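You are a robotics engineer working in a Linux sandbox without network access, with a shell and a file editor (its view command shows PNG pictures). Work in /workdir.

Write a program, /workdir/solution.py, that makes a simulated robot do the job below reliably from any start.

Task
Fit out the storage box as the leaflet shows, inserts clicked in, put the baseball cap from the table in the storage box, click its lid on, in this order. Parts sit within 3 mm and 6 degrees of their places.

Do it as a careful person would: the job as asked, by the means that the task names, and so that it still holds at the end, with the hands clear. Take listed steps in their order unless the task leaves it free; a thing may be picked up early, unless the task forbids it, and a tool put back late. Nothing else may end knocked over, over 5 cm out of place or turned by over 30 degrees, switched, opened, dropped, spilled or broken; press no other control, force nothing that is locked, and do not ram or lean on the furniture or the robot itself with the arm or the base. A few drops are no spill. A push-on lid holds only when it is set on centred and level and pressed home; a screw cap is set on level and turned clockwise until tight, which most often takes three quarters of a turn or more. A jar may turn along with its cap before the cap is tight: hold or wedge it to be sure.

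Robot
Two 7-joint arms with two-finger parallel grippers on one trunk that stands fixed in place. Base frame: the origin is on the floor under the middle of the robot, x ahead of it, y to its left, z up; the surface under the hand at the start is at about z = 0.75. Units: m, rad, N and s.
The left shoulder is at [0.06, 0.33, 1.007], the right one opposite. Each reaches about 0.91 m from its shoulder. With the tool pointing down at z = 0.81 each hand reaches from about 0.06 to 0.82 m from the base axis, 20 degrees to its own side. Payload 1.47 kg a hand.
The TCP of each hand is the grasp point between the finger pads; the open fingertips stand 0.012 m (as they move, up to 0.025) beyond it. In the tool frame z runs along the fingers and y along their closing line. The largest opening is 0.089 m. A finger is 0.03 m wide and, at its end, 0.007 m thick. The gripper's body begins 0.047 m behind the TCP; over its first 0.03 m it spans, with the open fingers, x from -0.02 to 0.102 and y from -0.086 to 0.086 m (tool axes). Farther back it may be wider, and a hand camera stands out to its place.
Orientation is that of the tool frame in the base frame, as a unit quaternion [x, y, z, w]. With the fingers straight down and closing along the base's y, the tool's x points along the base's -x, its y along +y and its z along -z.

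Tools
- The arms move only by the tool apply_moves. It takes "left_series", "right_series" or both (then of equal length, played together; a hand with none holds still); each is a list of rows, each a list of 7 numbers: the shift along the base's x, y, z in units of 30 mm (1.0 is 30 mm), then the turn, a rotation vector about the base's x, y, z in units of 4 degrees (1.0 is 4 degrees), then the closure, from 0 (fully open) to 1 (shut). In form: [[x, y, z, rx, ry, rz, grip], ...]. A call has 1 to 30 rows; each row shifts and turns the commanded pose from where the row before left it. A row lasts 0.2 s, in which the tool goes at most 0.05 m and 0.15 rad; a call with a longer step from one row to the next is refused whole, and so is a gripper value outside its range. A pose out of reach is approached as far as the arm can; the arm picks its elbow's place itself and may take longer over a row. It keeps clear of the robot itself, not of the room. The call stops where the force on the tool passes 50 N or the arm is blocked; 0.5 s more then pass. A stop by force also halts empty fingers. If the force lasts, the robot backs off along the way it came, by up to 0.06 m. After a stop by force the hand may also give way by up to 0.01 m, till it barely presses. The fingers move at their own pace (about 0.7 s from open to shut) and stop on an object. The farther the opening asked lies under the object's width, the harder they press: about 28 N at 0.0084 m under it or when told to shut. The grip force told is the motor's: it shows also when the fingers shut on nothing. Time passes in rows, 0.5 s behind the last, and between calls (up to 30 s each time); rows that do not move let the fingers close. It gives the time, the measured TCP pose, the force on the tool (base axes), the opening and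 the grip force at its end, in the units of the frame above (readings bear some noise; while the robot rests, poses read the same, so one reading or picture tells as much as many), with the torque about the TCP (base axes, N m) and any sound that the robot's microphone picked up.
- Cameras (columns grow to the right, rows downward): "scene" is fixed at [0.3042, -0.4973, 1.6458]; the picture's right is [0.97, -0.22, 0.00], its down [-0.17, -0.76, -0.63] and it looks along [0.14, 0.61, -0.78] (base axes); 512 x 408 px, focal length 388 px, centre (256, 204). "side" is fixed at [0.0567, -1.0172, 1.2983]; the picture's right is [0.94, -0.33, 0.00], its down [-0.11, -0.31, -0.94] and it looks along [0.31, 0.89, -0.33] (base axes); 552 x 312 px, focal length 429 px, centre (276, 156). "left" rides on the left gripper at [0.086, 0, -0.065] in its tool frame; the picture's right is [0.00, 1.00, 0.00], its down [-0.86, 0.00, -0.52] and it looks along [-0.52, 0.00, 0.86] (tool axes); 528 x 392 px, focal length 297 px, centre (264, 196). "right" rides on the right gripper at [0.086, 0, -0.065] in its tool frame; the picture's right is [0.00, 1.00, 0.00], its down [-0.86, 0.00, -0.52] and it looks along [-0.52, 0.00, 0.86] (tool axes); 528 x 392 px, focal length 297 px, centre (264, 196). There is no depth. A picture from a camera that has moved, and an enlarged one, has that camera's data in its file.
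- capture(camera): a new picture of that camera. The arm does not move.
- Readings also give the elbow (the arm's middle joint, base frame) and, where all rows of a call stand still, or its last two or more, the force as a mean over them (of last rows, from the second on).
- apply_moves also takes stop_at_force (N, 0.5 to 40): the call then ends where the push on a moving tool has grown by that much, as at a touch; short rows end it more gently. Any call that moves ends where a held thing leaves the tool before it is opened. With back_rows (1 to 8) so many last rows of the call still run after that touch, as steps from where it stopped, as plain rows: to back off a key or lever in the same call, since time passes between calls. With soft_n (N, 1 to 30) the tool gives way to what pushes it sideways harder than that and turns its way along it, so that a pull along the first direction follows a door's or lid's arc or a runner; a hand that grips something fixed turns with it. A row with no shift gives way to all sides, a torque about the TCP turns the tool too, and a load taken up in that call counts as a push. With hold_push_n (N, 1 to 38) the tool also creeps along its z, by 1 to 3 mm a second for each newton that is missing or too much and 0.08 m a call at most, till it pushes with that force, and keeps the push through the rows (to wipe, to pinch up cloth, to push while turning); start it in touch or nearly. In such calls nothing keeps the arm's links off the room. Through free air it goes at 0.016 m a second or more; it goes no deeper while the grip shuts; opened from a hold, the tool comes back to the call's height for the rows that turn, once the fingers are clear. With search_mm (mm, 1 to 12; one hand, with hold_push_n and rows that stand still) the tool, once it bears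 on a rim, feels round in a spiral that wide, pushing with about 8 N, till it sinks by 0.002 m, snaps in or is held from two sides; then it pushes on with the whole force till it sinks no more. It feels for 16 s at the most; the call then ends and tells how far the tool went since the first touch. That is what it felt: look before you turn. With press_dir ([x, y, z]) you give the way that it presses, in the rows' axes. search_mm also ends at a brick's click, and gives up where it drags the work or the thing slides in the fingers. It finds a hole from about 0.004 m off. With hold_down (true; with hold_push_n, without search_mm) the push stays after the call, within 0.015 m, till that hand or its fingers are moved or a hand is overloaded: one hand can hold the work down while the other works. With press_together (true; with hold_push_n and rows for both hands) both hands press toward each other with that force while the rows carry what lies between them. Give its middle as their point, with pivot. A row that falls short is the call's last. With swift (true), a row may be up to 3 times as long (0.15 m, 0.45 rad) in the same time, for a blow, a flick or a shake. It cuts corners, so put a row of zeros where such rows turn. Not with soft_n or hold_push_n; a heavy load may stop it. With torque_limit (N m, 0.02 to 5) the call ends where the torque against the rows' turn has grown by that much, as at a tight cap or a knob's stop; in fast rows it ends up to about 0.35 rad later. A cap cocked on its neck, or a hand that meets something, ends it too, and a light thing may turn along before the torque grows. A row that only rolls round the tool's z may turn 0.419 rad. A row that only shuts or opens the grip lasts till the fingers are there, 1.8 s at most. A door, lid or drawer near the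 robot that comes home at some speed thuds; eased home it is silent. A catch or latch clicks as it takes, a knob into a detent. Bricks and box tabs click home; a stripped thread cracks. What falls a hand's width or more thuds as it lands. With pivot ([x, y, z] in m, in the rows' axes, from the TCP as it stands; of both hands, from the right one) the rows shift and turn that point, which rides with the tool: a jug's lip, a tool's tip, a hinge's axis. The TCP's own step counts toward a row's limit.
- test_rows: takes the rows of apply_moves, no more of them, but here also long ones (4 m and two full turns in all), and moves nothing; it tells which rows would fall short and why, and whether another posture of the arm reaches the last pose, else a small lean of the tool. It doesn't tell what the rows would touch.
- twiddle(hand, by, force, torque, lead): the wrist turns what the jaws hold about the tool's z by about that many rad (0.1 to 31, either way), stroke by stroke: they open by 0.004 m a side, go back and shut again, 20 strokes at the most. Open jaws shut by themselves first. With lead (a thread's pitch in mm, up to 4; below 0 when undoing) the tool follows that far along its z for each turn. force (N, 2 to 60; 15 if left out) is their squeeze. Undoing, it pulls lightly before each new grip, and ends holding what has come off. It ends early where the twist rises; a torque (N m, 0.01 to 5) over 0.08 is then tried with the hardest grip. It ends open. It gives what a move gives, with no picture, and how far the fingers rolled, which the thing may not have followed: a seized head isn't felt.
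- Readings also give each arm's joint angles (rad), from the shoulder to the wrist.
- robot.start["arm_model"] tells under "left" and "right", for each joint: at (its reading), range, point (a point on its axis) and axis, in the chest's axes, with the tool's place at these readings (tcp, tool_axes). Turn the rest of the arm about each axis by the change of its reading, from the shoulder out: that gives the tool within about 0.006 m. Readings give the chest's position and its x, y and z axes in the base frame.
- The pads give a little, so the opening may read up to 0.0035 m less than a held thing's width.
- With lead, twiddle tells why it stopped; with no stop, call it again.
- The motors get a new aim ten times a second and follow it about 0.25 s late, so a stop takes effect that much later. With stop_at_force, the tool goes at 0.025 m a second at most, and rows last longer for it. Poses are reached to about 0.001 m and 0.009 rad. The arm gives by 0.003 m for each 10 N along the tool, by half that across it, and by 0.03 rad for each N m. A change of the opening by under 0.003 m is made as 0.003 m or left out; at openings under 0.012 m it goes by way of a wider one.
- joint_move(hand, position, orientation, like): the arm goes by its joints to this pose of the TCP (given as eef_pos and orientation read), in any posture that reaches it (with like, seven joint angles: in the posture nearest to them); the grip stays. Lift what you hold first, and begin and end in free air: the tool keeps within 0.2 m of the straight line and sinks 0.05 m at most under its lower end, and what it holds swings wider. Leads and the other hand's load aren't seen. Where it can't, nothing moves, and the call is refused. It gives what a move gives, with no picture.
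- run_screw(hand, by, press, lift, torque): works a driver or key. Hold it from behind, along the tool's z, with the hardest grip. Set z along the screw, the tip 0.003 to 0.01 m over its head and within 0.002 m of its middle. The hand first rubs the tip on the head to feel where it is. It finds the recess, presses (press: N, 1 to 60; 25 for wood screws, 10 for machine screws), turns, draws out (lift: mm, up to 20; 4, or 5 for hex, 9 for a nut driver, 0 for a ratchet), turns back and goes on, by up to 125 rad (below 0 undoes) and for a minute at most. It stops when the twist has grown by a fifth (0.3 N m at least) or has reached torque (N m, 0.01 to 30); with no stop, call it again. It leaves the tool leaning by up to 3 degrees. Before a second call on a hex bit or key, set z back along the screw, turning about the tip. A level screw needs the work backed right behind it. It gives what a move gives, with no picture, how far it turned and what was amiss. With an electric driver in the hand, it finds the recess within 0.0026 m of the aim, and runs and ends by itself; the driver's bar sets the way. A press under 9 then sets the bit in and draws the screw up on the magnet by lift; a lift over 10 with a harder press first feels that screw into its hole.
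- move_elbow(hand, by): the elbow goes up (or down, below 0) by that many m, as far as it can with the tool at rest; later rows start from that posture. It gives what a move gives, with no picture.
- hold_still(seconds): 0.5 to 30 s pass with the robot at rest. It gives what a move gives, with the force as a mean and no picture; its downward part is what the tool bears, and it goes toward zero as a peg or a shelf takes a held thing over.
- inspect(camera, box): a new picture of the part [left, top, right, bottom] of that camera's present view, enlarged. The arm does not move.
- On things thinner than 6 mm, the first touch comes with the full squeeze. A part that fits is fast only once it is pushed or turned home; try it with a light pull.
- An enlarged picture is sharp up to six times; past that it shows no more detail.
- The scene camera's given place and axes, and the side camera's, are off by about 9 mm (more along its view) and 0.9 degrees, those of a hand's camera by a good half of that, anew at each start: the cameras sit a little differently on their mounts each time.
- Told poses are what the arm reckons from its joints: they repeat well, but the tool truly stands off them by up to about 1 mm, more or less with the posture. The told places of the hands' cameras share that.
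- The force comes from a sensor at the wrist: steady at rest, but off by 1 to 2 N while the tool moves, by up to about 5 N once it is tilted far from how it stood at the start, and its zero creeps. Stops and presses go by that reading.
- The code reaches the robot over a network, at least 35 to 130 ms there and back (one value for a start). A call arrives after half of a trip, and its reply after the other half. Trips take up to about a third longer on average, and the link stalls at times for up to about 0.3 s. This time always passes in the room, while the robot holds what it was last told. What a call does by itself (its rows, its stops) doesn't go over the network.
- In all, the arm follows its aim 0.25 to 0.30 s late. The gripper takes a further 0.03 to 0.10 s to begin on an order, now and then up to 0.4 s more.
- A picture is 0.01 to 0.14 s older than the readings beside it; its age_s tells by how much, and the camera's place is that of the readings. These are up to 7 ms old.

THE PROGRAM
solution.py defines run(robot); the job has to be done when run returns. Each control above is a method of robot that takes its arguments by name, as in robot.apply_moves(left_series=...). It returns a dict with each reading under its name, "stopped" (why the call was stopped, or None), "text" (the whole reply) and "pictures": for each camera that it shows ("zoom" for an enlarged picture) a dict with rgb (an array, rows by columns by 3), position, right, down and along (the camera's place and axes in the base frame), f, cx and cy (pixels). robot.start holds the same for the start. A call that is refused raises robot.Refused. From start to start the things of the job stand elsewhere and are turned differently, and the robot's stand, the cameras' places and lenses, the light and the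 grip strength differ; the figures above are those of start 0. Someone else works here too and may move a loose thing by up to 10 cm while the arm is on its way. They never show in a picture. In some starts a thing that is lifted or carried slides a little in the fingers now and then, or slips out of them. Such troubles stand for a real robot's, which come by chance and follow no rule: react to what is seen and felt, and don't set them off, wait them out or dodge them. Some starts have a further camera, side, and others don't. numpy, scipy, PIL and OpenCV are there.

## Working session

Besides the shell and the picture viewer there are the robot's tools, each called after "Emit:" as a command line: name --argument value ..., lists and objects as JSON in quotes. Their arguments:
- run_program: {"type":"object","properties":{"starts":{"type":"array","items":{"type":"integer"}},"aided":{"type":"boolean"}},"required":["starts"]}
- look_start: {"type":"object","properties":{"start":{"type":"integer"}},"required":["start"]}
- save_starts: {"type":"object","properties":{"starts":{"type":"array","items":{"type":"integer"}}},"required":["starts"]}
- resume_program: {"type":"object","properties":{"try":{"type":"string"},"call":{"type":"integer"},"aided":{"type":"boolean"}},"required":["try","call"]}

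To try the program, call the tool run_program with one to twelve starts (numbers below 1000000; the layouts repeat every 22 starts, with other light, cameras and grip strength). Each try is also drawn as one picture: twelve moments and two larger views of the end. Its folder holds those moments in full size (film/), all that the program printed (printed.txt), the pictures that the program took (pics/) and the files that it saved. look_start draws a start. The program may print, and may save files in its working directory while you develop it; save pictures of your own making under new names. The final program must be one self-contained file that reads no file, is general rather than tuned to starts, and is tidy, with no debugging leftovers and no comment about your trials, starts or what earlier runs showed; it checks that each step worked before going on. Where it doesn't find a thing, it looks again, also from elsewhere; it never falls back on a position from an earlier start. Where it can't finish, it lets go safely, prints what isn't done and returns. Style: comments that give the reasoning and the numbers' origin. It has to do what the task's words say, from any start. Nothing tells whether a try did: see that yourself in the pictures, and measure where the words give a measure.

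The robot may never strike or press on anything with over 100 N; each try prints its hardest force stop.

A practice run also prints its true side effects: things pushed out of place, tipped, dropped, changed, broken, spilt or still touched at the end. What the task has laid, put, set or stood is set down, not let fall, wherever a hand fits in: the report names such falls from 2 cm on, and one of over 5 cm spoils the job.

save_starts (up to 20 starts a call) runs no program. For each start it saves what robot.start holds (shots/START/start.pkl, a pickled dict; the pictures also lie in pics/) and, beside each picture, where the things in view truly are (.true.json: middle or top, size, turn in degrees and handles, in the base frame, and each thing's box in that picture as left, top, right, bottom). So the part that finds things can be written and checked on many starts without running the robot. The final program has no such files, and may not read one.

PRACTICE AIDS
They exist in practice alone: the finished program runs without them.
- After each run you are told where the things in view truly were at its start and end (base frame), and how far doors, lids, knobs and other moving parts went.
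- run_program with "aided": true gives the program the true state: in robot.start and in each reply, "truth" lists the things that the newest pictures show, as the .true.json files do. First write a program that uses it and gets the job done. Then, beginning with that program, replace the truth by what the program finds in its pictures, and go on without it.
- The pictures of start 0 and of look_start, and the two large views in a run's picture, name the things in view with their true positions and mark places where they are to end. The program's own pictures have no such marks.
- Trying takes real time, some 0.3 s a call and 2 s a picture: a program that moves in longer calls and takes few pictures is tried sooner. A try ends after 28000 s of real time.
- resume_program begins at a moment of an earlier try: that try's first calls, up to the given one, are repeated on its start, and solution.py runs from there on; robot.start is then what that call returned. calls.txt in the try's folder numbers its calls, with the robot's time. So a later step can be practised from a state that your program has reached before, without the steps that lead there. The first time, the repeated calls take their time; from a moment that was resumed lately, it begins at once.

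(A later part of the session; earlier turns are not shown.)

```bash
cd /workdir && cat src/a_base.py
```

```text
from functools import lru_cache, partial
from itertools import islice, product, takewhile

import cv2
import numpy as np
from scipy.ndimage import gaussian_filter1d, map_coordinates
from scipy.optimize import least_squares
from scipy.spatial.transform import Rotation

MM = 0.001
UP = np.array([0.0, 0.0, 1.0])
TABLE = 0.75                  # height of the table top, from the task


class Trouble(Exception):
    """A step did not work out; the message says what was seen or felt."""


class Slip(Trouble):
    """What a hand held has left it."""


# ---------------------------------------------------------------- geometry

def unit(v):
    v = np.asarray(v, float)
    return v / np.linalg.norm(v, axis=-1, keepdims=True)


def heading(degrees):
    """Level unit vector, counted from the base's x towards its y."""
    return np.array([np.cos(np.radians(degrees)), np.sin(np.radians(degrees)), 0.0])


def bearing(v):
    return np.degrees(np.arctan2(v[1], v[0]))


def apart(a, b):
    """Distance between two points as seen from above."""
    return np.hypot(a[0] - b[0], a[1] - b[1])


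def wrap(degrees, period=360):
    return (degrees + period / 2) % period - period / 2


def turn(axis, degrees):
    return Rotation.from_rotvec(np.radians(degrees) * unit(axis)).as_matrix()


def angle_between(a, b):
    return np.degrees(np.arccos(np.clip(unit(a) @ unit(b), -1, 1)))


def axes_from(z, x):
    """Rotation whose z is given and whose x lies as near to the given x as it can."""
    z = unit(z)
    x = unit(x - z * (z @ x))
    return np.c_[x, np.cross(z, x), z]


class Pose:
    """A rigid frame; calling it takes points from that frame into the outer one."""

    def __init__(self, R=None, t=(0, 0, 0)):
        self.R = np.eye(3) if R is None else np.asarray(R, float)
        self.t = np.array(t, float)

    @staticmethod
    def level(x, y, z, yaw=0.0):
        return Pose(turn(UP, yaw), (x, y, z))

    def __call__(self, points):
        return np.asarray(points, float) @ self.R.T + self.t

    def __mul__(self, other):
        return Pose(self.R @ other.R, self(other.t))

    def inverse(self):
        return Pose(self.R.T, -self.t @ self.R)

    def shifted(self, by):
        return Pose(self.R, self.t + by)

    def nudged(self, step):
        """Shifted by step[:3] and turned by the rotation vector step[3:], both in its own axes."""
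        return self * Pose(Rotation.from_rotvec(step[3:]).as_matrix(), step[:3])

    @property
    def yaw(self):
        return bearing(self.R[:, 0])

    @property
    def tilt(self):
        return angle_between(self.R[:, 2], UP)


def circle(radius, z, centre=(0, 0), count=32):
    """Points of a level circle and their outward normals."""
    normals = np.array([heading(a) for a in np.arange(count) * 360 / count])
    return normals * radius + [*centre, z], normals


def rounded_rectangle(half_x, half_y, radius, z, step=0.006):
    """Points of a level rounded rectangle and their outward normals, in order round it."""
    points, normals = [], []
    corners = np.array([[1, 1, 0], [-1, 1, 0], [-1, -1, 0], [1, -1, 0]]) * [half_x - radius, half_y - radius, 0]
    for k, corner in enumerate(corners):
        count = max(2, int(radius * np.pi / 2 / step))
        for a in 90 * (k + (np.arange(count) + 0.5) / count):
            points.append(corner + radius * heading(a))
            normals.append(heading(a))
        side = corners[(k + 1) % 4] - corner
        count = int(np.linalg.norm(side) / step)
        for share in (np.arange(count) + 0.5) / count:
            points.append(corner + share * side + radius * heading(90 * (k + 1)))
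            normals.append(heading(90 * (k + 1)))
    return np.array(points) + z * UP, np.array(normals)


# ---------------------------------------------------------------- the gripper's shape

OPEN_GAP = 0.0888


def tip_depth(gap):
    """How far the fingertips stand beyond the TCP. Each finger swings on a 55 mm link,
    which gives the 12 mm (open) to 25 mm of the robot's description."""
    return np.sqrt(0.055 ** 2 - (gap / 2 - 0.0089) ** 2) - 0.030


def finger_blocks(gap):
    """Boxes (low corner, high corner) in the tool frame round the pads and what backs them."""
    y, tip = gap / 2, tip_depth(gap)
    one = np.array([[[-0.015, y, tip - 0.040], [0.016, y + 0.007, tip - 0.004]],
                    [[-0.012, y, tip - 0.004], [0.012, y + 0.007, tip]],
                    [[-0.008, y, tip - 0.062], [0.008, y + 0.0145, tip - 0.015]],
                    [[-0.014, y, tip - 0.068], [0.014, y + 0.022, tip - 0.042]]])
    return np.r_[one, np.sort(one * [1, -1, 1], axis=1)]


def block_corners(blocks):
    pick = np.array([[i, j, k] for i in (0, 1) for j in (0, 1) for k in (0, 1)])
    return blocks[:, pick, [0, 1, 2]]


# ---------------------------------------------------------------- pictures

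# The hand camera in the tool frame, from the robot's description.
MOUNT = Pose(axes_from([-0.5173, 0, 0.8558], np.array([0.0, 1, 0])), (0.0864, 0, -0.065))


class Eye:
    """What is known of one hand camera: how it really sits and how it renders the table's colour."""

    def __init__(self):
        self.mount = MOUNT
        self.white = np.zeros(2)


class View:
    """One picture, with the camera's place and the channels that edges are looked for in."""

    def __init__(self, picture, eye, tcp=(0, 0, 0), gap=OPEN_GAP):
        # The camera is placed from the TCP's reading, so that what it sees is in the terms the arm moves in.
        u, _, v = np.linalg.svd(np.c_[picture["right"], picture["down"], picture["along"]])
        self.tool = Pose(u @ v @ MOUNT.R.T, tcp)
        self.camera = self.tool * eye.mount
        self.focal = picture["f"]
        self.centre = np.array([picture["cx"], picture["cy"]]) - 0.5
        self.rgb = picture["rgb"].astype(np.float32)
        self.grey = self.rgb.mean(axis=2)
        # Log ratios to green hardly change with shade; the table's own are taken as white.
        # The 4 counts keep the grain of dark pixels from passing for colour.
        log = np.log(cv2.GaussianBlur(self.rgb, (0, 0), 0.6) + 4)
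        self.red = log[..., 0] - log[..., 1] - np.float32(eye.white[0])
        self.blue = log[..., 2] - log[..., 1] - np.float32(eye.white[1])
        # For placing an edge a channel has to be linear. This one is nil on the wood, lit or shaded.
        self.warmth = self.rgb[..., 0] - np.float32(np.exp(eye.white[0] + 0.1)) * self.rgb[..., 1]
        hidden = np.zeros(self.grey.shape, np.uint8)
        for corners in block_corners(finger_blocks(gap)):
            outline = cv2.convexHull(np.round(self.project(self.tool(corners))).astype(np.int32))
            cv2.fillConvexPoly(hidden, outline, 1)
        self.free = 1 - cv2.dilate(hidden, np.ones((5, 5), np.uint8)).astype(np.float32)

    def project(self, points):
        local = (points - self.camera.t) @ self.camera.R
        return self.focal * local[..., :2] / np.maximum(local[..., 2:], 0.005) + self.centre

    def ray(self, pixels):
        plane = (np.asarray(pixels, float) - self.centre) / self.focal
        return np.concatenate([plane, np.ones_like(plane[..., :1])], -1) @ self.camera.R.T

    def at_height(self, pixels, z):
        ray = self.ray(pixels)
        return self.camera.t + ray * (z - self.camera.t[2]) / ray[..., 2:]

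    def pixel_size(self, point):
        return (point - self.camera.t) @ self.camera.R[:, 2] / self.focal

    @staticmethod
    def sample(channel, pixels):
        return map_coordinates(channel, [pixels[..., 1], pixels[..., 0]], order=1)

    def shows(self, points):
        """Which points lie in the picture and not behind a finger."""
        return self.sample(self.free, self.project(points)) > 0.99

    def colour_mask(self, red, blue):
        """Pixels whose two colour ratios lie in the given ranges."""
        inside = (red[0] < self.red) & (self.red < red[1]) & (blue[0] < self.blue) & (self.blue < blue[1])
        return inside * self.free


class Map:
    """A view redrawn as seen from straight above, true to scale at one height. Rows run along y.
    All maps of a view cover the same ground."""

    def __init__(self, view, z, cell, reach=0.6):
        height, width = view.grey.shape
        rays = view.ray([[0, 0], [width, 0], [0, height], [width, height]])
        rays[:, 2] = np.minimum(rays[:, 2], -0.05)
        foot = view.camera.t[:2]
        spread = np.clip(rays[:, :2] * (TABLE - view.camera.t[2]) / rays[:, 2:], -reach, reach)
        self.origin, self.cell, self.z = foot + spread.min(axis=0), cell, z
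        columns, rows = (np.ptp(spread, axis=0) / cell).astype(int)
        pixels = view.project(self.point(*np.meshgrid(np.arange(columns), np.arange(rows))))
        self.pixels = np.clip(pixels, -9, 9999).astype(np.float32)
        self.free = self.of(view.free) > 0.99

    def point(self, column, row):
        return np.stack([self.origin[0] + column * self.cell, self.origin[1] + row * self.cell,
                         np.full(np.shape(row), self.z)], -1)

    def of(self, channel):
        return cv2.remap(channel.astype(np.float32), self.pixels, None, cv2.INTER_LINEAR)

    def disc_mean(self, image, outer, inner=0.0):
        """Mean of a map over a disc, or over the band between two radii, round each cell."""
        span = np.arange(-int(outer / self.cell), int(outer / self.cell) + 1) * self.cell
        radius = np.hypot(*np.meshgrid(span, span))
        kernel = ((radius <= outer) & (radius >= inner)).astype(np.float32)
        return cv2.filter2D(image.astype(np.float32), -1, kernel / kernel.sum(), borderType=cv2.BORDER_CONSTANT)

    def drawn(self, points, yaw, filled=False):
        """A kernel for filter2D that holds an outline (or all inside it), turned by yaw and summing to 1."""
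        half = int(np.linalg.norm(points[:, :2], axis=1).max() / self.cell) + 2
        kernel = np.zeros((2 * half + 1, 2 * half + 1), np.uint8)
        corners = np.round(16 * ((points @ turn(UP, yaw).T)[:, :2] / self.cell + half)).astype(np.int32)
        if filled:
            cv2.fillPoly(kernel, [corners], 255, shift=4)
        else:
            cv2.polylines(kernel, [corners], True, 255, lineType=cv2.LINE_AA, shift=4)
        return kernel.astype(np.float32) / kernel.sum()

    def best_places(self, layers, yaws, most, filled=False):
        """Level poses at which outlines cover most of their maps, best first; layers are (map, outline) pairs."""
        best, best_yaw = np.full(self.free.shape, -1.0), np.zeros(self.free.shape)
        for yaw in yaws:
            score = sum(cv2.filter2D(image, -1, self.drawn(points, yaw, filled), borderType=cv2.BORDER_CONSTANT)
                        for image, points in layers)
            best_yaw[score > best] = yaw
            best = np.maximum(best, score)
        return [Pose.level(*p, self.value(best_yaw, p)) for p in self.peaks(best, 1e-4, 0.015, most)]

    def value(self, image, point):
        """A map's value at a point; the nearest one, for a point off the map."""
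        column, row = np.round((point[:2] - self.origin) / self.cell).astype(int)
        return image[np.clip(row, 0, image.shape[0] - 1), np.clip(column, 0, image.shape[1] - 1)]

    def peaks(self, score, least, spacing, most=12):
        """Places of the highest scores over the least one, no nearer to each other than given."""
        score, found = np.array(score, np.float32), []
        while len(found) < most:
            _, best, _, cell = cv2.minMaxLoc(score)
            if best < least:
                break
            found.append(self.point(*cell))
            cv2.circle(score, cell, int(spacing / self.cell), least - 1, -1)
        return found


# ---------------------------------------------------------------- fitting outlines

def find_edges(channel, pixels, normals, reach, kind):
    """Look along each normal for the strongest feature, to a fraction of a pixel.
    kind: 'fall' or 'rise' for a step going outward, 'step' for either, 'bright' or 'dark' for a thin line.
    Gives the offsets and the features' strengths (0 where there is none in reach)."""
    steps = np.arange(-reach - 3, reach + 3.01, 0.25)
    line = pixels[:, None] + steps[:, None] * normals[:, None]
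    along = normals[:, None, ::-1] * [-1, 1]
    profile = sum(View.sample(channel, line + k * along) for k in (-2, -1, 0, 1, 2)) / 5
    if kind in ("bright", "dark"):
        response = gaussian_filter1d(profile, 3.6, axis=1, order=2, truncate=6) * (16 if kind == "dark" else -16)
    else:
        slope = 4 * gaussian_filter1d(profile, 3.0, axis=1, order=1)
        response = {"rise": slope, "fall": -slope, "step": np.abs(slope)}[kind]
    best = response[:, 12:-12].argmax(axis=1) + 12
    before, top, after = (response[np.arange(len(best)), best + k] for k in (-1, 0, 1))
    fraction = np.clip(0.5 * (before - after) / np.minimum(before - 2 * top + after, -1e-9), -1, 1)
    return steps[best] + 0.25 * fraction, top * (top >= before) * (top >= after)


class Contour:
    """Model points with outward normals, and the feature that a picture has there."""

    def __init__(self, points, normals, channel, kind, least, tangents=None):
        self.points, self.normals, self.channel, self.kind, self.least = points, normals, channel, kind, least
        self.tangents = np.cross(UP, normals) if tangents is None else tangents

    def match(self, view, pose, reach):
        """Model points, pixels found for them, normals in the picture, and how many were in view."""
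        pixels = view.project(pose(self.points))
        along = view.project(pose(self.points + 1e-4 * self.tangents)) - pixels
        outward = view.project(pose(self.points + 1e-4 * self.normals)) - pixels
        normals = unit(along[:, ::-1] * [1, -1] + 1e-12)
        normals *= np.where((normals * outward).sum(axis=1) < 0, -1, 1)[:, None]
        offsets, strengths = find_edges(self.channel, pixels, normals, reach, self.kind)
        found = pixels + offsets[:, None] * normals
        seen = np.all([view.sample(view.free, pixels + k * normals) > 0.99 for k in (-3, 3)], axis=0)
        good = seen & (strengths > self.least)
        good &= np.all([view.sample(view.free, found + k * normals) > 0.99 for k in (-2, 2)], axis=0)
        return self.points[good], found[good], normals[good], seen.sum()


def silhouette(view, pose, vertices, channel, least, count=48, kind="fall"):
    """The outline of a convex solid in this view, as a contour."""
    pixels = view.project(pose(vertices))
    order = cv2.convexHull(pixels.astype(np.float32), returnPoints=False)[:, 0]
    loop = vertices[np.r_[order, order[0]]]
    run = np.r_[0, np.cumsum(np.linalg.norm(np.diff(pixels[np.r_[order, order[0]]], axis=0), axis=1))]
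    marks = (np.arange(count) + 0.5) * run[-1] / count
    points = np.stack([np.interp(marks, run, loop[:, k]) for k in range(3)], axis=1)
    tangents = unit(np.diff(loop, axis=0)[np.searchsorted(run, marks) - 1])
    return Contour(points, unit(points - vertices.mean(axis=0)), channel, kind, least, tangents)


def fit_pose(views, guess, contours, leeway, reaches):
    """Move a guessed pose till the model's contours lie on the pictures' edges.
    contours(view, pose) gives the model; leeway tells how far the guess may be off along and about
    its own axes (m, degrees; 0 holds that one); reaches are the search widths in pixels, coarse to fine.
    Gives the pose, the share of visible points that agree within a pixel, and their number."""
    leeway = np.array(leeway, float) * np.repeat([1, np.pi / 180], 3)
    loose = leeway > 0
    spread = np.zeros(loose.sum())

    def posed(x):
        step = np.zeros(6)
        step[loose] = x * leeway[loose]
        return guess.nudged(step)

    def misses(x):
        pose = posed(x)
        return np.concatenate([((view.project(pose(points)) - found) * normals).sum(axis=1)
                               for view, points, found, normals, _ in matches])

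    for reach in reaches:
        pose = posed(spread)
        matches = [(view, *contour.match(view, pose, reach)) for view in views for contour in contours(view, pose)]
        # Reweighted Gauss-Newton steps: stray edges count less and less, and the guess holds what is not seen.
        scale = max(0.4, reach / 4)
        for _ in range(6):
            miss = misses(spread)
            slope = np.stack([(misses(spread + 1e-3 * e) - miss) / 1e-3 for e in np.eye(len(spread))], axis=1)
            weighted = slope.T / (1 + (miss / scale) ** 2) / scale ** 2
            spread -= np.linalg.solve(weighted @ slope + np.eye(len(spread)), weighted @ miss + spread)
    agreeing = int((np.abs(misses(spread)) < 1).sum())
    return posed(spread), agreeing / max(1, sum(match[-1] for match in matches)), agreeing


# Straight stretches of an open finger's outline as the hand camera sees it: both ends (mm, tool frame)
# and the number of points taken on each. They were measured against a camera of known place.
FINGER_OUTLINE = [((15.62, 51.39, 6), (15.62, 51.40, -4), 12), ((14.66, 47, 10.99), (14.66, 49.5, 10.99), 5),
                  ((10, 44.53, 11.21), (-11, 44.53, 11.21), 18), ((-14.48, 44.26, 7), (-14.48, 44.29, -22), 24),
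                  ((7.54, 58.38, -4), (7.54, 58.40, -24), 18)]


def calibrate(eye, pictures):
    """Find how the camera really sits from the open fingers, which stand at a known place in every
    picture: black against the mean of the changing backgrounds. Tells whether that worked."""
    points = np.concatenate([np.linspace(a, b, n) for a, b, n in FINGER_OUTLINE]) * MM
    tangents = np.concatenate([np.tile(unit(np.subtract(b, a)), (n, 1)) for a, b, n in FINGER_OUTLINE])
    normals = unit(points - [0.008, 0.047, -0.005])
    points, tangents, normals = (np.r_[v, v * [1, -1, 1]] for v in (points, tangents, normals))
    view = View(dict(pictures[0], rgb=np.mean([p["rgb"] for p in pictures], axis=0)), Eye())
    view.free[:] = 1
    view.camera = Pose()
    # First a grid over the mount's shift, scored by the step in brightness across the outline.
    soft = np.log(cv2.GaussianBlur(view.grey, (0, 0), 1.5) + 10)
    grid = np.stack(np.meshgrid(np.arange(-14, 15), np.arange(-14, 15), np.arange(-20, 21, 2)), -1).reshape(-1, 3) * MM
    tool = MOUNT.inverse()
    along = view.project(tool(points + 1e-4 * tangents)) - view.project(tool(points))
    across = unit(along[:, ::-1] * [1, -1])
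    across *= np.sign((across * (view.project(tool(points + 1e-4 * normals)) - view.project(tool(points)))).sum(1))[:, None]
    pixels = view.project(tool(points[::3]) + grid[:, None])
    inner, outer = (view.sample(soft, pixels + k * across[::3]) for k in (-3, 3))
    best = grid[(np.clip(outer - inner, -1, 1) * (inner > 0)).sum(axis=1).argmax()]
    outline = Contour(points, normals, view.grey, "rise", 4, tangents)
    tool, share, _ = fit_pose([view], tool.shifted(best), lambda *_: [outline], [0.005] * 3 + [1] * 3, (5, 3, 2, 2))
    eye.mount = tool.inverse()
    return share > 0.6


def balance(eye, pictures):
    """Take the table's colour as white: in views from above it is by far the commonest nearly grey one."""
    views = [View(picture, Eye()) for picture in pictures]
    colours = np.concatenate([np.stack([cv2.blur(c, (5, 5))[view.free > 0] for c in (view.red, view.blue)], 1) for view in views])
    # The cameras' casts are up to 0.15 either way; the lilac table itself lies at (0.03, 0.08).
    counts, reds, blues = np.histogram2d(*colours.T, bins=50, range=[(-0.22, 0.28), (-0.17, 0.33)])
    red, blue = np.unravel_index(cv2.GaussianBlur(counts, (0, 0), 1.5).argmax(), counts.shape)
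    eye.white = np.median(colours[np.linalg.norm(colours - [reds[red], blues[blue]], axis=1) < 0.05], axis=0)
```

```bash
cd /workdir && cat src/b_find.py
```

```text
# ---------------------------------------------------------------- the things (sizes as measured in pictures)

BOARD = 0.008                 # thickness of the wooden board that the parts are laid out on
BOARD_OUTLINE = rounded_rectangle(0.240, 0.100, 0.001, BOARD)

# The crown support, from the middle of its underside; its y points to the end with the ribs.
PLATE = 0.002
SUPPORT_SIZE = (0.0879, 0.154, 0.0365)              # half width, half length, corner radius
SOCKETS = [(0, -0.036), (0, 0.050)]
SOCKET_TOP = 0.0114
RING_PEGS = [(0, 0.008), (0, 0.092)]
REST_SEAT = (0, -0.098)                             # midway between its two pegs
RIB_X, RIB_SPAN, RIB_TOP = 0.045, (-0.008, 0.110), 0.042
SUPPORT_OUTLINE = rounded_rectangle(*SUPPORT_SIZE, PLATE)
SOCKET_MOUTHS = [np.concatenate(v) for v in zip(*(circle(0.01046, SOCKET_TOP, c, 24) for c in SOCKETS))]

# The box and the lid are clear. What shows of them are thin lines, where the plastic bends.
BOX_FLOOR, BOX_RIM = 0.003, 0.100
BOX_LINES = [(rounded_rectangle(0.0766, 0.1427, 0.0217, 0.0012), "bright"),
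             (rounded_rectangle(0.1072, 0.1744, 0.0456, 0.0965), "bright")]
LID_SIZE, LID_TOP = (0.1165, 0.1835, 0.055), 0.015
LID_LINES = [(rounded_rectangle(0.0804, 0.1481, 0.0206, 0.0121), "bright"),
             (rounded_rectangle(0.1150, 0.1802, 0.0536, 0.0054), "dark")]

# Colours, as ranges of the log ratios red/green and blue/green less the table's.
BLUE = ((-0.9, -0.14), (0.07, 0.7))
CEDAR = ((0.36, 0.8), (-0.58, -0.15))
ORANGE = ((0.42, 1.1), (-1.6, -0.62))
WOOD = ((0.0, 0.25), (-0.55, -0.2))
LILAC = ((-0.08, 0.08), (-0.06, 0.1))
PALE = ((-0.12, 0.06), (-0.2, -0.03))
GREEN = ((-0.17, -0.01), (-0.28, -0.06))
PURPLE = ((0.08, 0.45), (0.08, 0.55))


def find_board(views):
    """The board's pose, or None. Its place matters because parts lie both on it and right beside it."""
    def contours(view, _):
        return [Contour(*BOARD_OUTLINE, (view.rgb[..., 1] - view.rgb[..., 2]) / (view.grey + 10), "fall", 0.02)]

    guesses = []
    for view in views:
        chart = Map(view, TABLE + BOARD, 0.005)
        score = chart.of(view.colour_mask(*WOOD)) - chart.of(view.colour_mask(*LILAC))
        guesses += chart.best_places([(score, BOARD_OUTLINE[0])], range(0, 180, 3), 1, filled=True)
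    fits = [fit_pose(views, Pose.level(*guess.t[:2], TABLE, guess.yaw), contours, [0.02, 0.02, 0, 0, 0, 4], (14, 6, 3, 2))
            for guess in guesses]
    pose, _, count = max(fits, key=lambda fit: fit[2], default=(None, 0, 0))
    return pose if count > 50 else None


class Cap:
    """The cap as it lies: its outline, a place on its crown to pinch, and the direction from brim to back."""

    def __init__(self, outline, pinch, yaw):
        self.outline, self.pinch, self.yaw = outline, pinch, yaw
        self.t = (outline.min(axis=0) + outline.max(axis=0)) / 2


def find_cap(view, allowed, z=TABLE + 0.02):
    """The cap, or None. allowed(points) tells where it may lie: the leaflet and the floor are as pale as it is."""
    chart = Map(view, z, 0.002)
    points = chart.point(*np.indices(chart.free.shape)[::-1])
    green, purple = (chart.of(view.colour_mask(*colour)) * allowed(points) for colour in (GREEN, PURPLE))
    cloth = chart.disc_mean(green + purple, 0.008) > 0.55
    # The flower on the crown's front, 28 mm across, is near the cap's centre of weight.
    flowers = chart.peaks(chart.disc_mean(purple, 0.012) * (chart.disc_mean(green, 0.035, 0.02) > 0.5), 0.25, 0.03, 1)
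    if flowers:
        cloth &= np.linalg.norm(points - flowers[0], axis=2) < 0.165
    count, labels, stats, _ = cv2.connectedComponentsWithStats(cloth.astype(np.uint8))
    areas = stats[:, cv2.CC_STAT_AREA] * chart.cell ** 2
    label = chart.value(labels, flowers[0]) if flowers else np.argmax(areas * (np.arange(count) > 0))
    # Spread out it covers 0.033 m^2; the brim rest, which is near in colour, a tenth of that.
    if label == 0 or not 0.011 < areas[label] < 0.05:
        return None
    cloth = points[labels == label]
    middle = cloth.mean(axis=0)
    longest = np.linalg.eigh(np.cov(cloth[:, :2].T))[1][:, 1]
    # The brim's end is blunt and the back tapers, so the cloth is skewed towards the back.
    yaw = bearing(longest * np.sign((((cloth - middle)[:, :2] @ longest) ** 3).sum()))
    outline = cloth[cv2.convexHull(cloth[:, :2].astype(np.float32), returnPoints=False)[:, 0]]
    return Cap(outline, flowers[0] if flowers else middle, yaw)


def support_contours(view, pose, sockets=True):
    points, normals = SUPPORT_OUTLINE
    # Where the plate's edge faces the camera, its lower rim is the outline.
    facing = ((pose.inverse()(view.camera.t) - points) * normals).sum(axis=1) > 0
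    blueness = (view.rgb[..., 2] - view.rgb[..., 0]) / (view.rgb.sum(axis=2) + 30)
    contours = [Contour(points - np.outer(facing, PLATE * UP), normals, blueness, "fall", 0.012)]
    if sockets:
        contours.append(Contour(*SOCKET_MOUTHS, view.grey, "rise", 1.5))
    return contours


def find_support(view):
    """The support's pose, or None. Part of it may be hidden, by the cap or a finger."""
    chart = Map(view, TABLE + BOARD, 0.004)
    blue = chart.of(view.colour_mask(*BLUE))
    if blue.sum() * chart.cell ** 2 < 0.015:                  # under a third of the plate
        return None
    bare = chart.free * (1 - blue)
    guesses = chart.best_places([(np.float32(blue - 0.3 * bare), SUPPORT_OUTLINE[0])], range(0, 180, 3), 1, filled=True)
    if not guesses:
        return None
    pose, share, count = fit_pose([view], guesses[0], lambda v, p: support_contours(v, p, False),
                                  [0.02, 0.02, 0.004, 1, 1, 5], (12, 6, 3, 2))
    # The outline is the same both ways round; the sockets' and ribs' edges tell the ends apart.
    log = np.log(cv2.GaussianBlur(view.grey, (0, 0), 0.8) + 10)
    steep = cv2.blur(np.hypot(cv2.Sobel(log, -1, 1, 0), cv2.Sobel(log, -1, 0, 1)), (3, 3))
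    steep *= cv2.erode(view.colour_mask((-0.9, -0.05), (0, 0.7)), np.ones((5, 5), np.uint8))
    ribs = [[x, y, z] for x in (-RIB_X, RIB_X) for y in np.linspace(*RIB_SPAN, 12)[1:-1] for z in (PLATE, 0.035)]
    marks = np.r_[SOCKET_MOUTHS[0], ribs]
    pose = max(pose, pose * Pose.level(0, 0, 0, 180), key=lambda p: view.sample(steep, view.project(p(marks))).sum())
    return pose if share > 0.4 and count > 40 else None


def line_contours(lines):
    def contours(view, _):
        return [Contour(*line, np.log(view.grey + 10), kind, 0.008) for line, kind in lines]
    return contours


def find_clear(view, lines, z, tilt=0):
    """The pose of the box or the lid by its lines, or None. Its underside is at z, and level unless a
    tilt (degrees) is allowed for."""
    log = np.log(view.grey + 10)
    fine, coarse = cv2.GaussianBlur(log, (0, 0), 0.9), cv2.GaussianBlur(log, (0, 0), 2.5)
    # The lines have some 3 % of contrast. Brighter ones count no more, and the edges of solid things not at all.
    step = np.hypot(cv2.Sobel(coarse, -1, 1, 0), cv2.Sobel(coarse, -1, 0, 1)) / 8 > 0.02
    ridges = np.clip(fine - coarse, -0.012, 0.012) * view.free * (1 - cv2.dilate(step.astype(np.uint8), np.ones((5, 5))))
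    charts, layers = [Map(view, z + points[0, 2], 0.002) for (points, _), _ in lines], []
    for chart, ((points, _), kind) in zip(charts, lines):
        # A line counts by how much it stands out, so that folds and clutter, which are lines all over, don't.
        line = np.maximum(ridges if kind == "bright" else -ridges, 0)
        layers.append((chart.of(line - cv2.GaussianBlur(line, (0, 0), 6)), points))
    # To save time, the turns that point away from the robot are tried before the others.
    for yaws in (range(75, 106), range(106, 255)):
        fits = [fit_pose([view], Pose.level(*guess.t[:2], z, guess.yaw), line_contours(lines),
                         [0.004, 0.004, 0.002, tilt, tilt, 1.5], (5, 3, 2, 2) if tilt else (3, 2, 2))
                for guess in charts[0].best_places(layers, yaws, 8)]
        # Grain alone makes a third of the points agree, the other clear thing or one of two lines up to 0.58.
        fits = [fit for fit in fits if fit[1] > 0.62 and fit[2] > 140]
        if fits:
            pose = max(fits, key=lambda fit: fit[1])[0]
            # Both are the same either way round: their y is taken as the end that points away from the robot.
            pose = pose * Pose.level(0, 0, 0, 180 * (pose.R[0, 1] < 0))
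            return pose if tilt else Pose.level(*pose.t[:2], z, pose.yaw)
    return None


def lathe(profile, count=36):
    """The corners of a round solid from its (radius, height) pairs."""
    return np.concatenate([circle(r, z, count=count)[0] for r, z in profile])


OVER = Pose(turn([1, 0, 0], 180))


class Part:
    """An insert: its kind, its pose and how well that fitted. Each kind's frame has z along its holes or
    its axis, and its origin `middle` above the underside. Capsules and rings look the same both ways up;
    `sure` tells that z is known to point to the end that has to be on top."""

    def __init__(self, kind, pose, share=0.0, sure=False):
        self.kind, self.pose, self.share, self.sure = kind, pose, share, sure

    @classmethod
    def fitted(cls, kind, view, guesses, leeway, reaches, contours=None):
        fits = [fit_pose([view], guess, contours or kind.contours, leeway, reaches) for guess in guesses]
        pose, share, _ = max(fits, key=lambda fit: fit[1])
        return cls(kind, pose, share)

    @property
    def t(self):
        return self.pose.t

    @property
    def corners(self):
        return self.pose(self.kind.corners)

    @property
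    def lying(self):
        return self.kind is Capsule and 45 < self.pose.tilt < 135

    @property
    def height(self):
        return self.kind.width if self.lying else 2 * self.kind.middle

    @property
    def upside_down(self):
        return self.sure and self.pose.tilt > 135

    def follow(self, earlier):
        """Take over which end is which from an earlier sight of the same part."""
        agreement = self.pose.R[:, 2] @ earlier.pose.R[:, 2]
        self.sure = earlier.sure and abs(agreement) > 0.5
        if agreement < -0.5:
            self.pose = self.pose * OVER

    def shows_in(self, view):
        """Whether the view has the part's colour over most of where the part should be."""
        pixels = view.project(self.pose(0.7 * self.kind.corners))
        return view.sample(view.colour_mask(*self.kind.colour), pixels).sum() > 0.5 * view.sample(view.free, pixels).sum()


# Each kind tells its width between the jaws, its outlines, and how it can slide when held: the pads fix all
# but the two shifts and the turn in their own plane.

class Support:
    name, width, middle, colour = "crown support", 0.004, 0.0, BLUE
    corners = SUPPORT_OUTLINE[0] * [1, 1, 0]
    slide = (0.001, 0.005, 0.004, 5, 0.7, 0.7)
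    contours = held_contours = staticmethod(support_contours)


class Ring:
    name, width, middle, colour = "cedar ring", 0.037, 0.008, CEDAR
    corners = lathe([(0.0189, -0.008), (0.0189, 0.008)])
    slide = (0.003, 0.001, 0.003, 0.5, 4, 0)
    hole, rim = circle(0.0055, 0.008, count=20), circle(0.0189, 0.008, count=40)

    @classmethod
    def contours(cls, view, pose):
        return [silhouette(view, pose, cls.corners, view.warmth, 1.5), Contour(*cls.hole, view.grey, "rise", 2)]

    @classmethod
    def held_contours(cls, view, pose):
        # The top lies in the gripper's shadow, darker than its side and than anything behind it.
        return cls.contours(view, pose) + [Contour(*cls.rim, np.log(view.grey + 10), "rise", 0.02)]

    @staticmethod
    def guesses(view, z):
        chart = Map(view, z + 0.012, 0.0015)
        cedar = chart.of(view.colour_mask(*CEDAR))
        # The band between hole and edge is cedar all round, which no capsule's fringe or brush handle is.
        score = chart.disc_mean(cedar, 0.016, 0.007) - 0.7 * chart.disc_mean(cedar, 0.030, 0.023)
        return [[Pose.level(*p[:2], z + 0.008)] for p in chart.peaks(score, 0.55, 0.028)]


class Capsule:
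    name, width, middle, colour = "drying capsule", 0.020, 0.015, ORANGE
    corners = lathe([(0.0084, -0.015), (0.00995, -0.013), (0.00995, 0.013), (0.0084, 0.015)], 24)
    # The fingers hide its sides, so depth and tilt can't be told apart. What counts is where its foot is.
    slide = (0.004, 0.0005, 0, 0, 0, 0)

    @classmethod
    def contours(cls, view, pose):
        return [silhouette(view, pose, cls.corners, view.warmth, 2.5)]

    @classmethod
    def held_contours(cls, view, pose):
        whole = silhouette(view, pose, cls.corners, view.warmth, 1.5, 96)
        foot = whole.points[:, 2] < -0.012
        # Below nil the channel would also fall from a socket's dark hollow to its blue rim.
        return [Contour(whole.points[foot], whole.normals[foot], np.maximum(view.warmth, 0), "fall", 1.5, whole.tangents[foot])]

    @staticmethod
    def guesses(view, z):
        chart = Map(view, z + 0.012, 0.001)
        orange = chart.of(view.colour_mask(*ORANGE))
        score = chart.disc_mean(orange, 0.013) - 1.5 * chart.disc_mean(orange, 0.032, 0.024)
        found = []
        for peak in chart.peaks(score, 0.3, 0.022):
            points = chart.point(*np.nonzero(orange > 0.5)[::-1])[:, :2]
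            points = points[np.linalg.norm(points - peak[:2], axis=1) < 0.021]
            middle = points.mean(axis=0)
            longest = np.linalg.eigh(np.cov(points.T))[1][:, 1]
            lying = [Pose(axes_from(heading(bearing(longest) + a), UP), (*middle, z + 0.010)) for a in (0, -40, 40)]
            found.append(lying + [Pose.level(*middle, z + 0.015)])
        return found


class Rest:
    name, width, middle, colour = "brim rest", 0.032, 0.010, PALE
    slide = (0.003, 0.001, 0.003, 3, 4, 0.5)
    corners = np.array([[s * x, y, z] for s in (-1, 1) for y in (-0.016, 0.016)
                        for x, z in ((0.055, -0.010), (0.055, -0.003), (0.046, 0.003), (0.038, 0.007), (0.029, 0.010))])
    holes = [np.concatenate(v) for v in zip(*(circle(0.0045, 0.010, (x, 0), 16) for x in (-0.022, 0.022)))]

    @classmethod
    def contours(cls, view, pose):
        log = np.log(view.grey + 10)
        return [Contour(*cls.holes, view.grey, "rise", 1.5), silhouette(view, pose, cls.corners, log, 0.012, kind="step")]

    held_contours = contours

    @staticmethod
    def guesses(view, z):
        chart = Map(view, z + 0.020, 0.001)
        log = chart.of(np.log(view.grey + 10))
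        pale = chart.of(view.colour_mask(*PALE))
        # Two dark holes 44 mm apart, each with the pale grey top all round it.
        depth = chart.disc_mean(log, 0.011, 0.007) - chart.disc_mean(log, 0.003)
        holes = chart.peaks(depth * (chart.disc_mean(pale, 0.011, 0.007) > 0.7), 0.25, 0.012, 30)
        pairs = [(a, b) for k, a in enumerate(holes) for b in holes[:k] if abs(np.linalg.norm(a - b) - 0.044) < 0.005]
        even = np.sqrt(np.maximum(chart.disc_mean(log ** 2, 0.011) - chart.disc_mean(log, 0.011) ** 2, 0))
        tops = [Pose.level(*(a + b) / 2, bearing(a - b)) for a, b in pairs if chart.value(even, (a + b) / 2) < 0.08]
        # With one side on the board's edge it is rolled by up to 22 degrees.
        return [[top * Pose(turn([1, 0, 0], roll)) * Pose(None, -0.010 * UP) for roll in (0, -18, 18)] for top in tops]


def find_parts(kind, view, z=TABLE + BOARD / 2):
    """All parts of a kind that the view shows lying on a surface at about that height."""
    parts = [Part.fitted(kind, view, guesses, [0.004, 0.004, 0.004, 6, 6, 6], (4, 2, 2)) for guesses in kind.guesses(view, z)]
    # Any step counts for the rest's outline, so more of it has to agree: screw holes in the robot's stand reach 0.6.
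    return [part for part in parts if part.share > (0.66 if kind is Rest else 0.5)]


def find_table_edge(view, lid):
    """The y of the table's left edge, which runs along x; None where the view doesn't show it.
    It is the first long step beyond the lid's right side to something darker and less blue: the floor."""
    chart = Map(view, TABLE, 0.002)
    points = chart.point(*np.indices(chart.free.shape)[::-1])[2:-2]
    use = chart.free[:-4] & chart.free[4:] & (np.abs(points[..., 0] - lid.t[0] - 0.05) < 0.18)
    darker, greyer = (np.array([np.median(fall[ok]) if ok.sum() > 40 else 0 for fall, ok in zip(m[:-4] - m[4:], use)])
                      for m in (chart.of(np.log(view.grey + 10)), chart.of(view.blue)))
    ys = points[:, 0, 1]
    steps = np.nonzero((darker > 0.07) & (greyer > 0.02) & (ys > lid.t[1] - LID_SIZE[0]))[0]
    return ys[steps[steps < steps[0] + 4]].mean() if len(steps) else None
```

```bash
cd /workdir && cat src/c_arm.py
```

```text
# ---------------------------------------------------------------- the arms

TRAVEL = TABLE + 0.21         # TCP height at which a held part clears the box's rim even if the move sags by 5 cm
SQUEEZE = 0.010               # asking this much under a thing's width gives the full grip


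def hand(facing, lean=0.0):
    """Tool axes with the fingers down and the camera's side towards `facing`; `lean` swings the fingers
    that way, which lifts the camera. At a lean of 31 degrees the camera looks straight down."""
    return turn(UP, facing) @ turn([0, -1, 0], lean) @ np.diag([1.0, -1, -1])


def facing_of(R):
    return bearing(R[:, 1]) + 90


def step_between(a, b):
    return np.r_[b.t - a.t, Rotation.from_matrix(b.R @ a.R.T).as_rotvec()]


def looking_at(point, distance, facing, slant=0.0):
    """Tool pose whose camera sees the point from that far, slanting outward from straight down."""
    R = hand(facing, 31.15 + slant)
    return Pose(R, point - R @ MOUNT((0, 0, distance)))


class Chain:
    """An arm's joints, for telling beforehand what it can reach."""

    def __init__(self, start, side):
        model, chest = start["arm_model"][side], np.array(start["chest position"])
        self.at, self.limits = np.array(model["at"]), np.array(model["range"])
        self.points, self.axes = np.array(model["point"]) + chest, unit(model["axis"])
        self.tool = Pose(np.array(model["tool_axes"]).T, np.array(model["tcp"]) + chest)
        self.shoulder = self.points[0]

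    def forward(self, angles):
        """The tool's pose, and a point on each joint's axis and its direction."""
        frame, points, axes = Pose(), [], []
        for point, axis, R in zip(self.points, self.axes, Rotation.from_rotvec(self.axes * (angles - self.at)[:, None]).as_matrix()):
            points.append(frame(point))
            axes.append(frame.R @ axis)
            frame = frame * Pose(R, point - R @ point)
        return frame * self.tool, np.array(points), np.array(axes)

    def solve(self, target, seed=None):
        """Joint angles for a pose, 0.1 rad inside the limits, or None. Unless seeded otherwise the arm
        points at the target with its elbow up."""
        if seed is None:
            wrist = target((0, 0, -0.2))
            azimuth = bearing(wrist - self.shoulder)
            roll = np.radians(wrap(facing_of(target.R) - azimuth))
            seed = [np.radians(azimuth) * np.sign(self.axes[0, 2]), 0.2, 0, 1.3, 0, 1.1, roll * np.sign(self.axes[6] @ -self.tool.R[:, 2])]
        angles = np.array(seed, float)
        for _ in range(40):
            pose, points, axes = self.forward(angles)
            # An error of 1 rad is weighed as 0.3 m.
            error = np.r_[target.t - pose.t, 0.3 * Rotation.from_matrix(target.R @ pose.R.T).as_rotvec()]
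            if np.linalg.norm(error) < 0.001:
                return angles
            J = np.r_[np.cross(axes, pose.t - points).T, 0.3 * axes.T]
            step = J.T @ np.linalg.solve(J @ J.T + 3e-4 * np.eye(6), error)
            angles = np.clip(angles + step * min(1, 0.4 / np.abs(step).max()), *(self.limits + [0.1, -0.1]).T)
        return None


class Arm:
    """One arm with its gripper and camera."""

    def __init__(self, robot, side, readings):
        self.robot, self.side, self.readings = robot, side, readings
        self.chain, self.eye = Chain(robot.start, side), Eye()
        self.closure = 1 - min(1.0, self.gap / 0.0885)
        self.snapped = False
        self.free_force = self.force
        self.missed = []                          # poses that it has failed to get to, not to be planned again

    # ----- readings

    def read(self, name):
        return np.array(self.readings[f"{self.side}_{name}"])

    @property
    def pose(self):
        return Pose(Rotation.from_quat(self.read("orientation")).as_matrix(), self.read("eef_pos"))

    @property
    def gap(self):
        return float(self.read("finger_gap"))

    @property
    def force(self):
        return self.read("ft_force")

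    @property
    def stopped(self):
        return self.readings["stopped"]

    @property
    def balked(self):
        # Where the upper arm stands upright or the wrist is straight, the arm takes only very short rows.
        return not self.stopped and "from this posture" in self.readings["text"]

    @property
    def gripping(self):
        # The motor's force shows also on nothing, but only with the fingers shut. Folded cloth is 2 mm thick.
        return self.gap > 0.001 and self.read("grasp_force") > 1.5

    def note(self, reply):
        self.readings.update(reply)
        heard = " ".join(line for line in reply["text"].splitlines() if line.startswith("heard"))
        self.snapped |= "snap" in heard or "click" in heard
        if "left the tool" in (self.stopped or ""):
            raise Slip(f"what the {self.side} hand held has slipped out")

    def picture(self):
        return self.robot.capture(camera=self.side)["pictures"][self.side]

    def look(self):
        return View(self.picture(), self.eye, self.pose.t, self.gap)

    # ----- reach

    def azimuth(self, point):
        return bearing(point - self.chain.shoulder)

    def roll(self, target):
        """How far the hand is rolled from facing straight away from the shoulder."""
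        return wrap(facing_of(target.R) - self.azimuth(target((0, 0, -0.2))))

    def reaches(self, target, ground=None, fold=3.0):
        """Whether the pose can be reached with 15 mm to spare, 20 degrees inside the wrist's range of roll,
        with the elbow folded by less than `fold` (its stop is at 3.16 rad) and the wrist clear of the ground."""
        wrist = target((0, 0, -0.25))
        if abs(self.roll(target)) > 155 or np.linalg.norm(wrist - self.chain.shoulder) > 0.73:
            return False
        if apart(wrist, self.chain.shoulder * [1, -1, 1]) < 0.19:        # the other arm's upper arm is there
            return False
        if any(apart(target.t, pose.t) < 0.025 and np.linalg.norm(step_between(target, pose)[3:]) < 0.14 for pose in self.missed):
            return False
        spare = 0.015 * heading(self.azimuth(target.t))
        angles = self.chain.solve(target.shifted(spare))
        if angles is None or angles[3] > fold:
            return False
        # The wrist's joint stands 76 mm off the tool's axis, in a housing that has to miss the arm's own foot.
        joint = self.chain.forward(angles)[1][5] - spare
        if joint[2] < TABLE + 0.17 and apart(joint, self.chain.shoulder) < 0.24:
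            return False
        return ground is None or ground.depth(joint + lathe([(0.04, -0.06), (0.085, -0.05)], 12), 0.020) < 0

    # ----- moves

    def rows(self, steps):
        """Steps (shift in m, rotation vector in rad) as the robot takes them, 30 to a call."""
        rows = [[*(np.array(step[:3]) / 0.03), *(np.degrees(step[3:]) / 4), self.closure] for step in steps]
        return [{f"{self.side}_series": rows[first:first + 30]} for first in range(0, len(rows), 30)]

    def play(self, steps, settle=0, **options):
        """Make steps, one a row, and then rest for `settle` rows."""
        for call in self.rows(list(steps) + [np.zeros(6)] * settle):
            self.note(self.robot.apply_moves(**call, **options))
            if self.stopped or self.balked:
                return

    def shift(self, by, pace=0.01, settle=0, **options):
        """Shift in a straight line, `pace` metres a row."""
        goal = self.pose.t + by
        for _ in range(4):
            count = max(1, int(np.ceil(np.linalg.norm(by) / pace)))
            self.play([np.r_[np.divide(by, count), 0, 0, 0]] * count, settle, **options)
            if not self.balked:
                return
            by, pace = goal - self.pose.t, min(pace / 2, 0.002)

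    def error_to(self, target):
        return step_between(self.pose, target)

    def line_to(self, target, pace):
        """Poses along a straight line, both ends included. The hand turns about the vertical the way round
        that keeps its roll in range."""
        here = self.pose
        swing = 0.0
        if max(abs(here.R[2, 1]), abs(target.R[2, 1])) < 0.7:
            before, after = (self.roll(p) + self.azimuth(p((0, 0, -0.2))) for p in (here, target))
            swing = after - before
        rest = Rotation.from_matrix(turn(UP, -swing) @ target.R @ here.R.T).as_rotvec()
        count = int(max(1, np.ceil(np.linalg.norm(target.t - here.t) / pace),
                        np.ceil((np.radians(abs(swing)) + np.linalg.norm(rest)) / min(0.13, 5 * pace))))
        return [Pose(turn(UP, swing * s) @ Rotation.from_rotvec(rest * s).as_matrix() @ here.R, here.t + s * (target.t - here.t))
                for s in np.linspace(0, 1, count + 1)]

    def follow(self, poses, **options):
        self.play(map(step_between, poses, poses[1:]), settle=1, **options)

    def can_follow(self, poses):
        """Whether the arm, from the posture it is in, keeps to these poses."""
        poses = poses[:-2:1 + len(poses) // 28] + poses[-2:]
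        reply = self.robot.test_rows(**self.rows(map(step_between, poses, poses[1:]))[0])
        return "short" not in reply["text"]

    def move(self, target, pace=0.03, within=0.003, guard=None):
        """Go straight to a pose through free air, and correct what the readings show to be left over.
        With a guard (N), meeting something ends the move."""
        options = {"stop_at_force": guard} if guard else {}
        for _ in range(4):
            self.follow(self.line_to(target, pace), **options)
            left = np.linalg.norm(self.error_to(target) * [1, 1, 1, 0.1, 0.1, 0.1])
            if left < within or self.stopped and (guard or left > 0.02):
                break
            if self.balked:
                pace = min(pace / 2, 0.002)
        if left > max(2 * within, 0.004):
            self.missed.append(target)
            raise Trouble(f"the {self.side} hand stopped {left / MM:.0f} mm short ({self.stopped or 'out of reach'})")

    def rise(self, height=TRAVEL):
        if self.pose.t[2] < height - 0.005:
            self.shift((height - self.pose.t[2]) * UP, pace=0.02)

    def repose(self, target, seed=None):
        """Go to a pose by the joints, into the posture that Chain.solve finds."""
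        angles = self.chain.solve(target, seed)
        if angles is None:
            raise Trouble(f"the {self.side} arm has no posture for a pose it needs")
        self.note(self.robot.joint_move(hand=self.side, position=list(target.t), like=list(angles),
                                        orientation=list(Rotation.from_matrix(target.R).as_quat())))

    def travel(self, target, within=0.003):
        """Go to a pose, by way of a safe height unless it is close by. Along straight lines the elbow and
        the wrist creep towards their stops, so the long way is made by the joints, into a fresh posture."""
        if apart(target.t, self.pose.t) > 0.04 or np.linalg.norm(self.error_to(target)[3:]) > 0.3:
            self.rise()
            above = Pose(target.R, (*target.t[:2], max(target.t[2], TRAVEL)))
            try:
                self.repose(above)
            except self.robot.Refused:
                self.move(above, within=0.01)
        # Down among the things it goes slowly enough for the robot's own force stop to act in time.
        self.move(target, 0.012 if target.t[2] < min(TRAVEL, self.pose.t[2]) - 0.02 else 0.03, within)

    def open_to(self, gap):
        self.closure = float(np.clip(1 - gap / OPEN_GAP, 0, 1))
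        self.play([], settle=1)

    # ----- contact

    def touch(self, depth):
        """Go down slowly till something bears the hand; tells whether that happened within the depth."""
        bottom, self.free_force = self.pose.t[2] - depth, self.force
        for _ in range(5):
            self.shift(min(-0.0005, bottom - self.pose.t[2]) * UP, pace=0.0015, stop_at_force=3)
            if not self.stopped:
                return False
            # A moving tool's force reading is off by up to 2 N, so the stop is confirmed by a push at rest.
            height = self.pose.t[2]
            self.shift(-0.002 * UP, settle=2)
            if self.force[2] - self.free_force[2] > 1.2:
                self.shift((0.002 - height + self.pose.t[2]) * UP)
                return True
        return False

    def press(self, most, sink=0.004):
        """From a touch, push straight down till something snaps, the force is `most` or the tool has
        sunk that far; then take the load off. The arm gives 0.3 to 0.7 mm a newton and bends outward as
        it does, so each step also takes back what it finds of sideways drift and force."""
        start, sent, give = self.pose, np.zeros(6), 0.0004
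        for _ in range(30):
            push = self.force - self.free_force
            if self.snapped or push[2] > most - 1 or start.t[2] - self.pose.t[2] > sink:
                break
            if push[2] > 8:
                give = np.clip((self.pose.t[2] - start.t[2] - sent[2]) / push[2], 0.0002, 0.001)
            step = self.error_to(start)
            step[:2] += 0.0003 * push[:2]
            step[2] = -min(0.003, (most - push[2]) * give)
            self.play([step])
            if self.stopped:
                return
            sent += step
        self.play([-(sent + self.error_to(start)) / 2] * 2)
```

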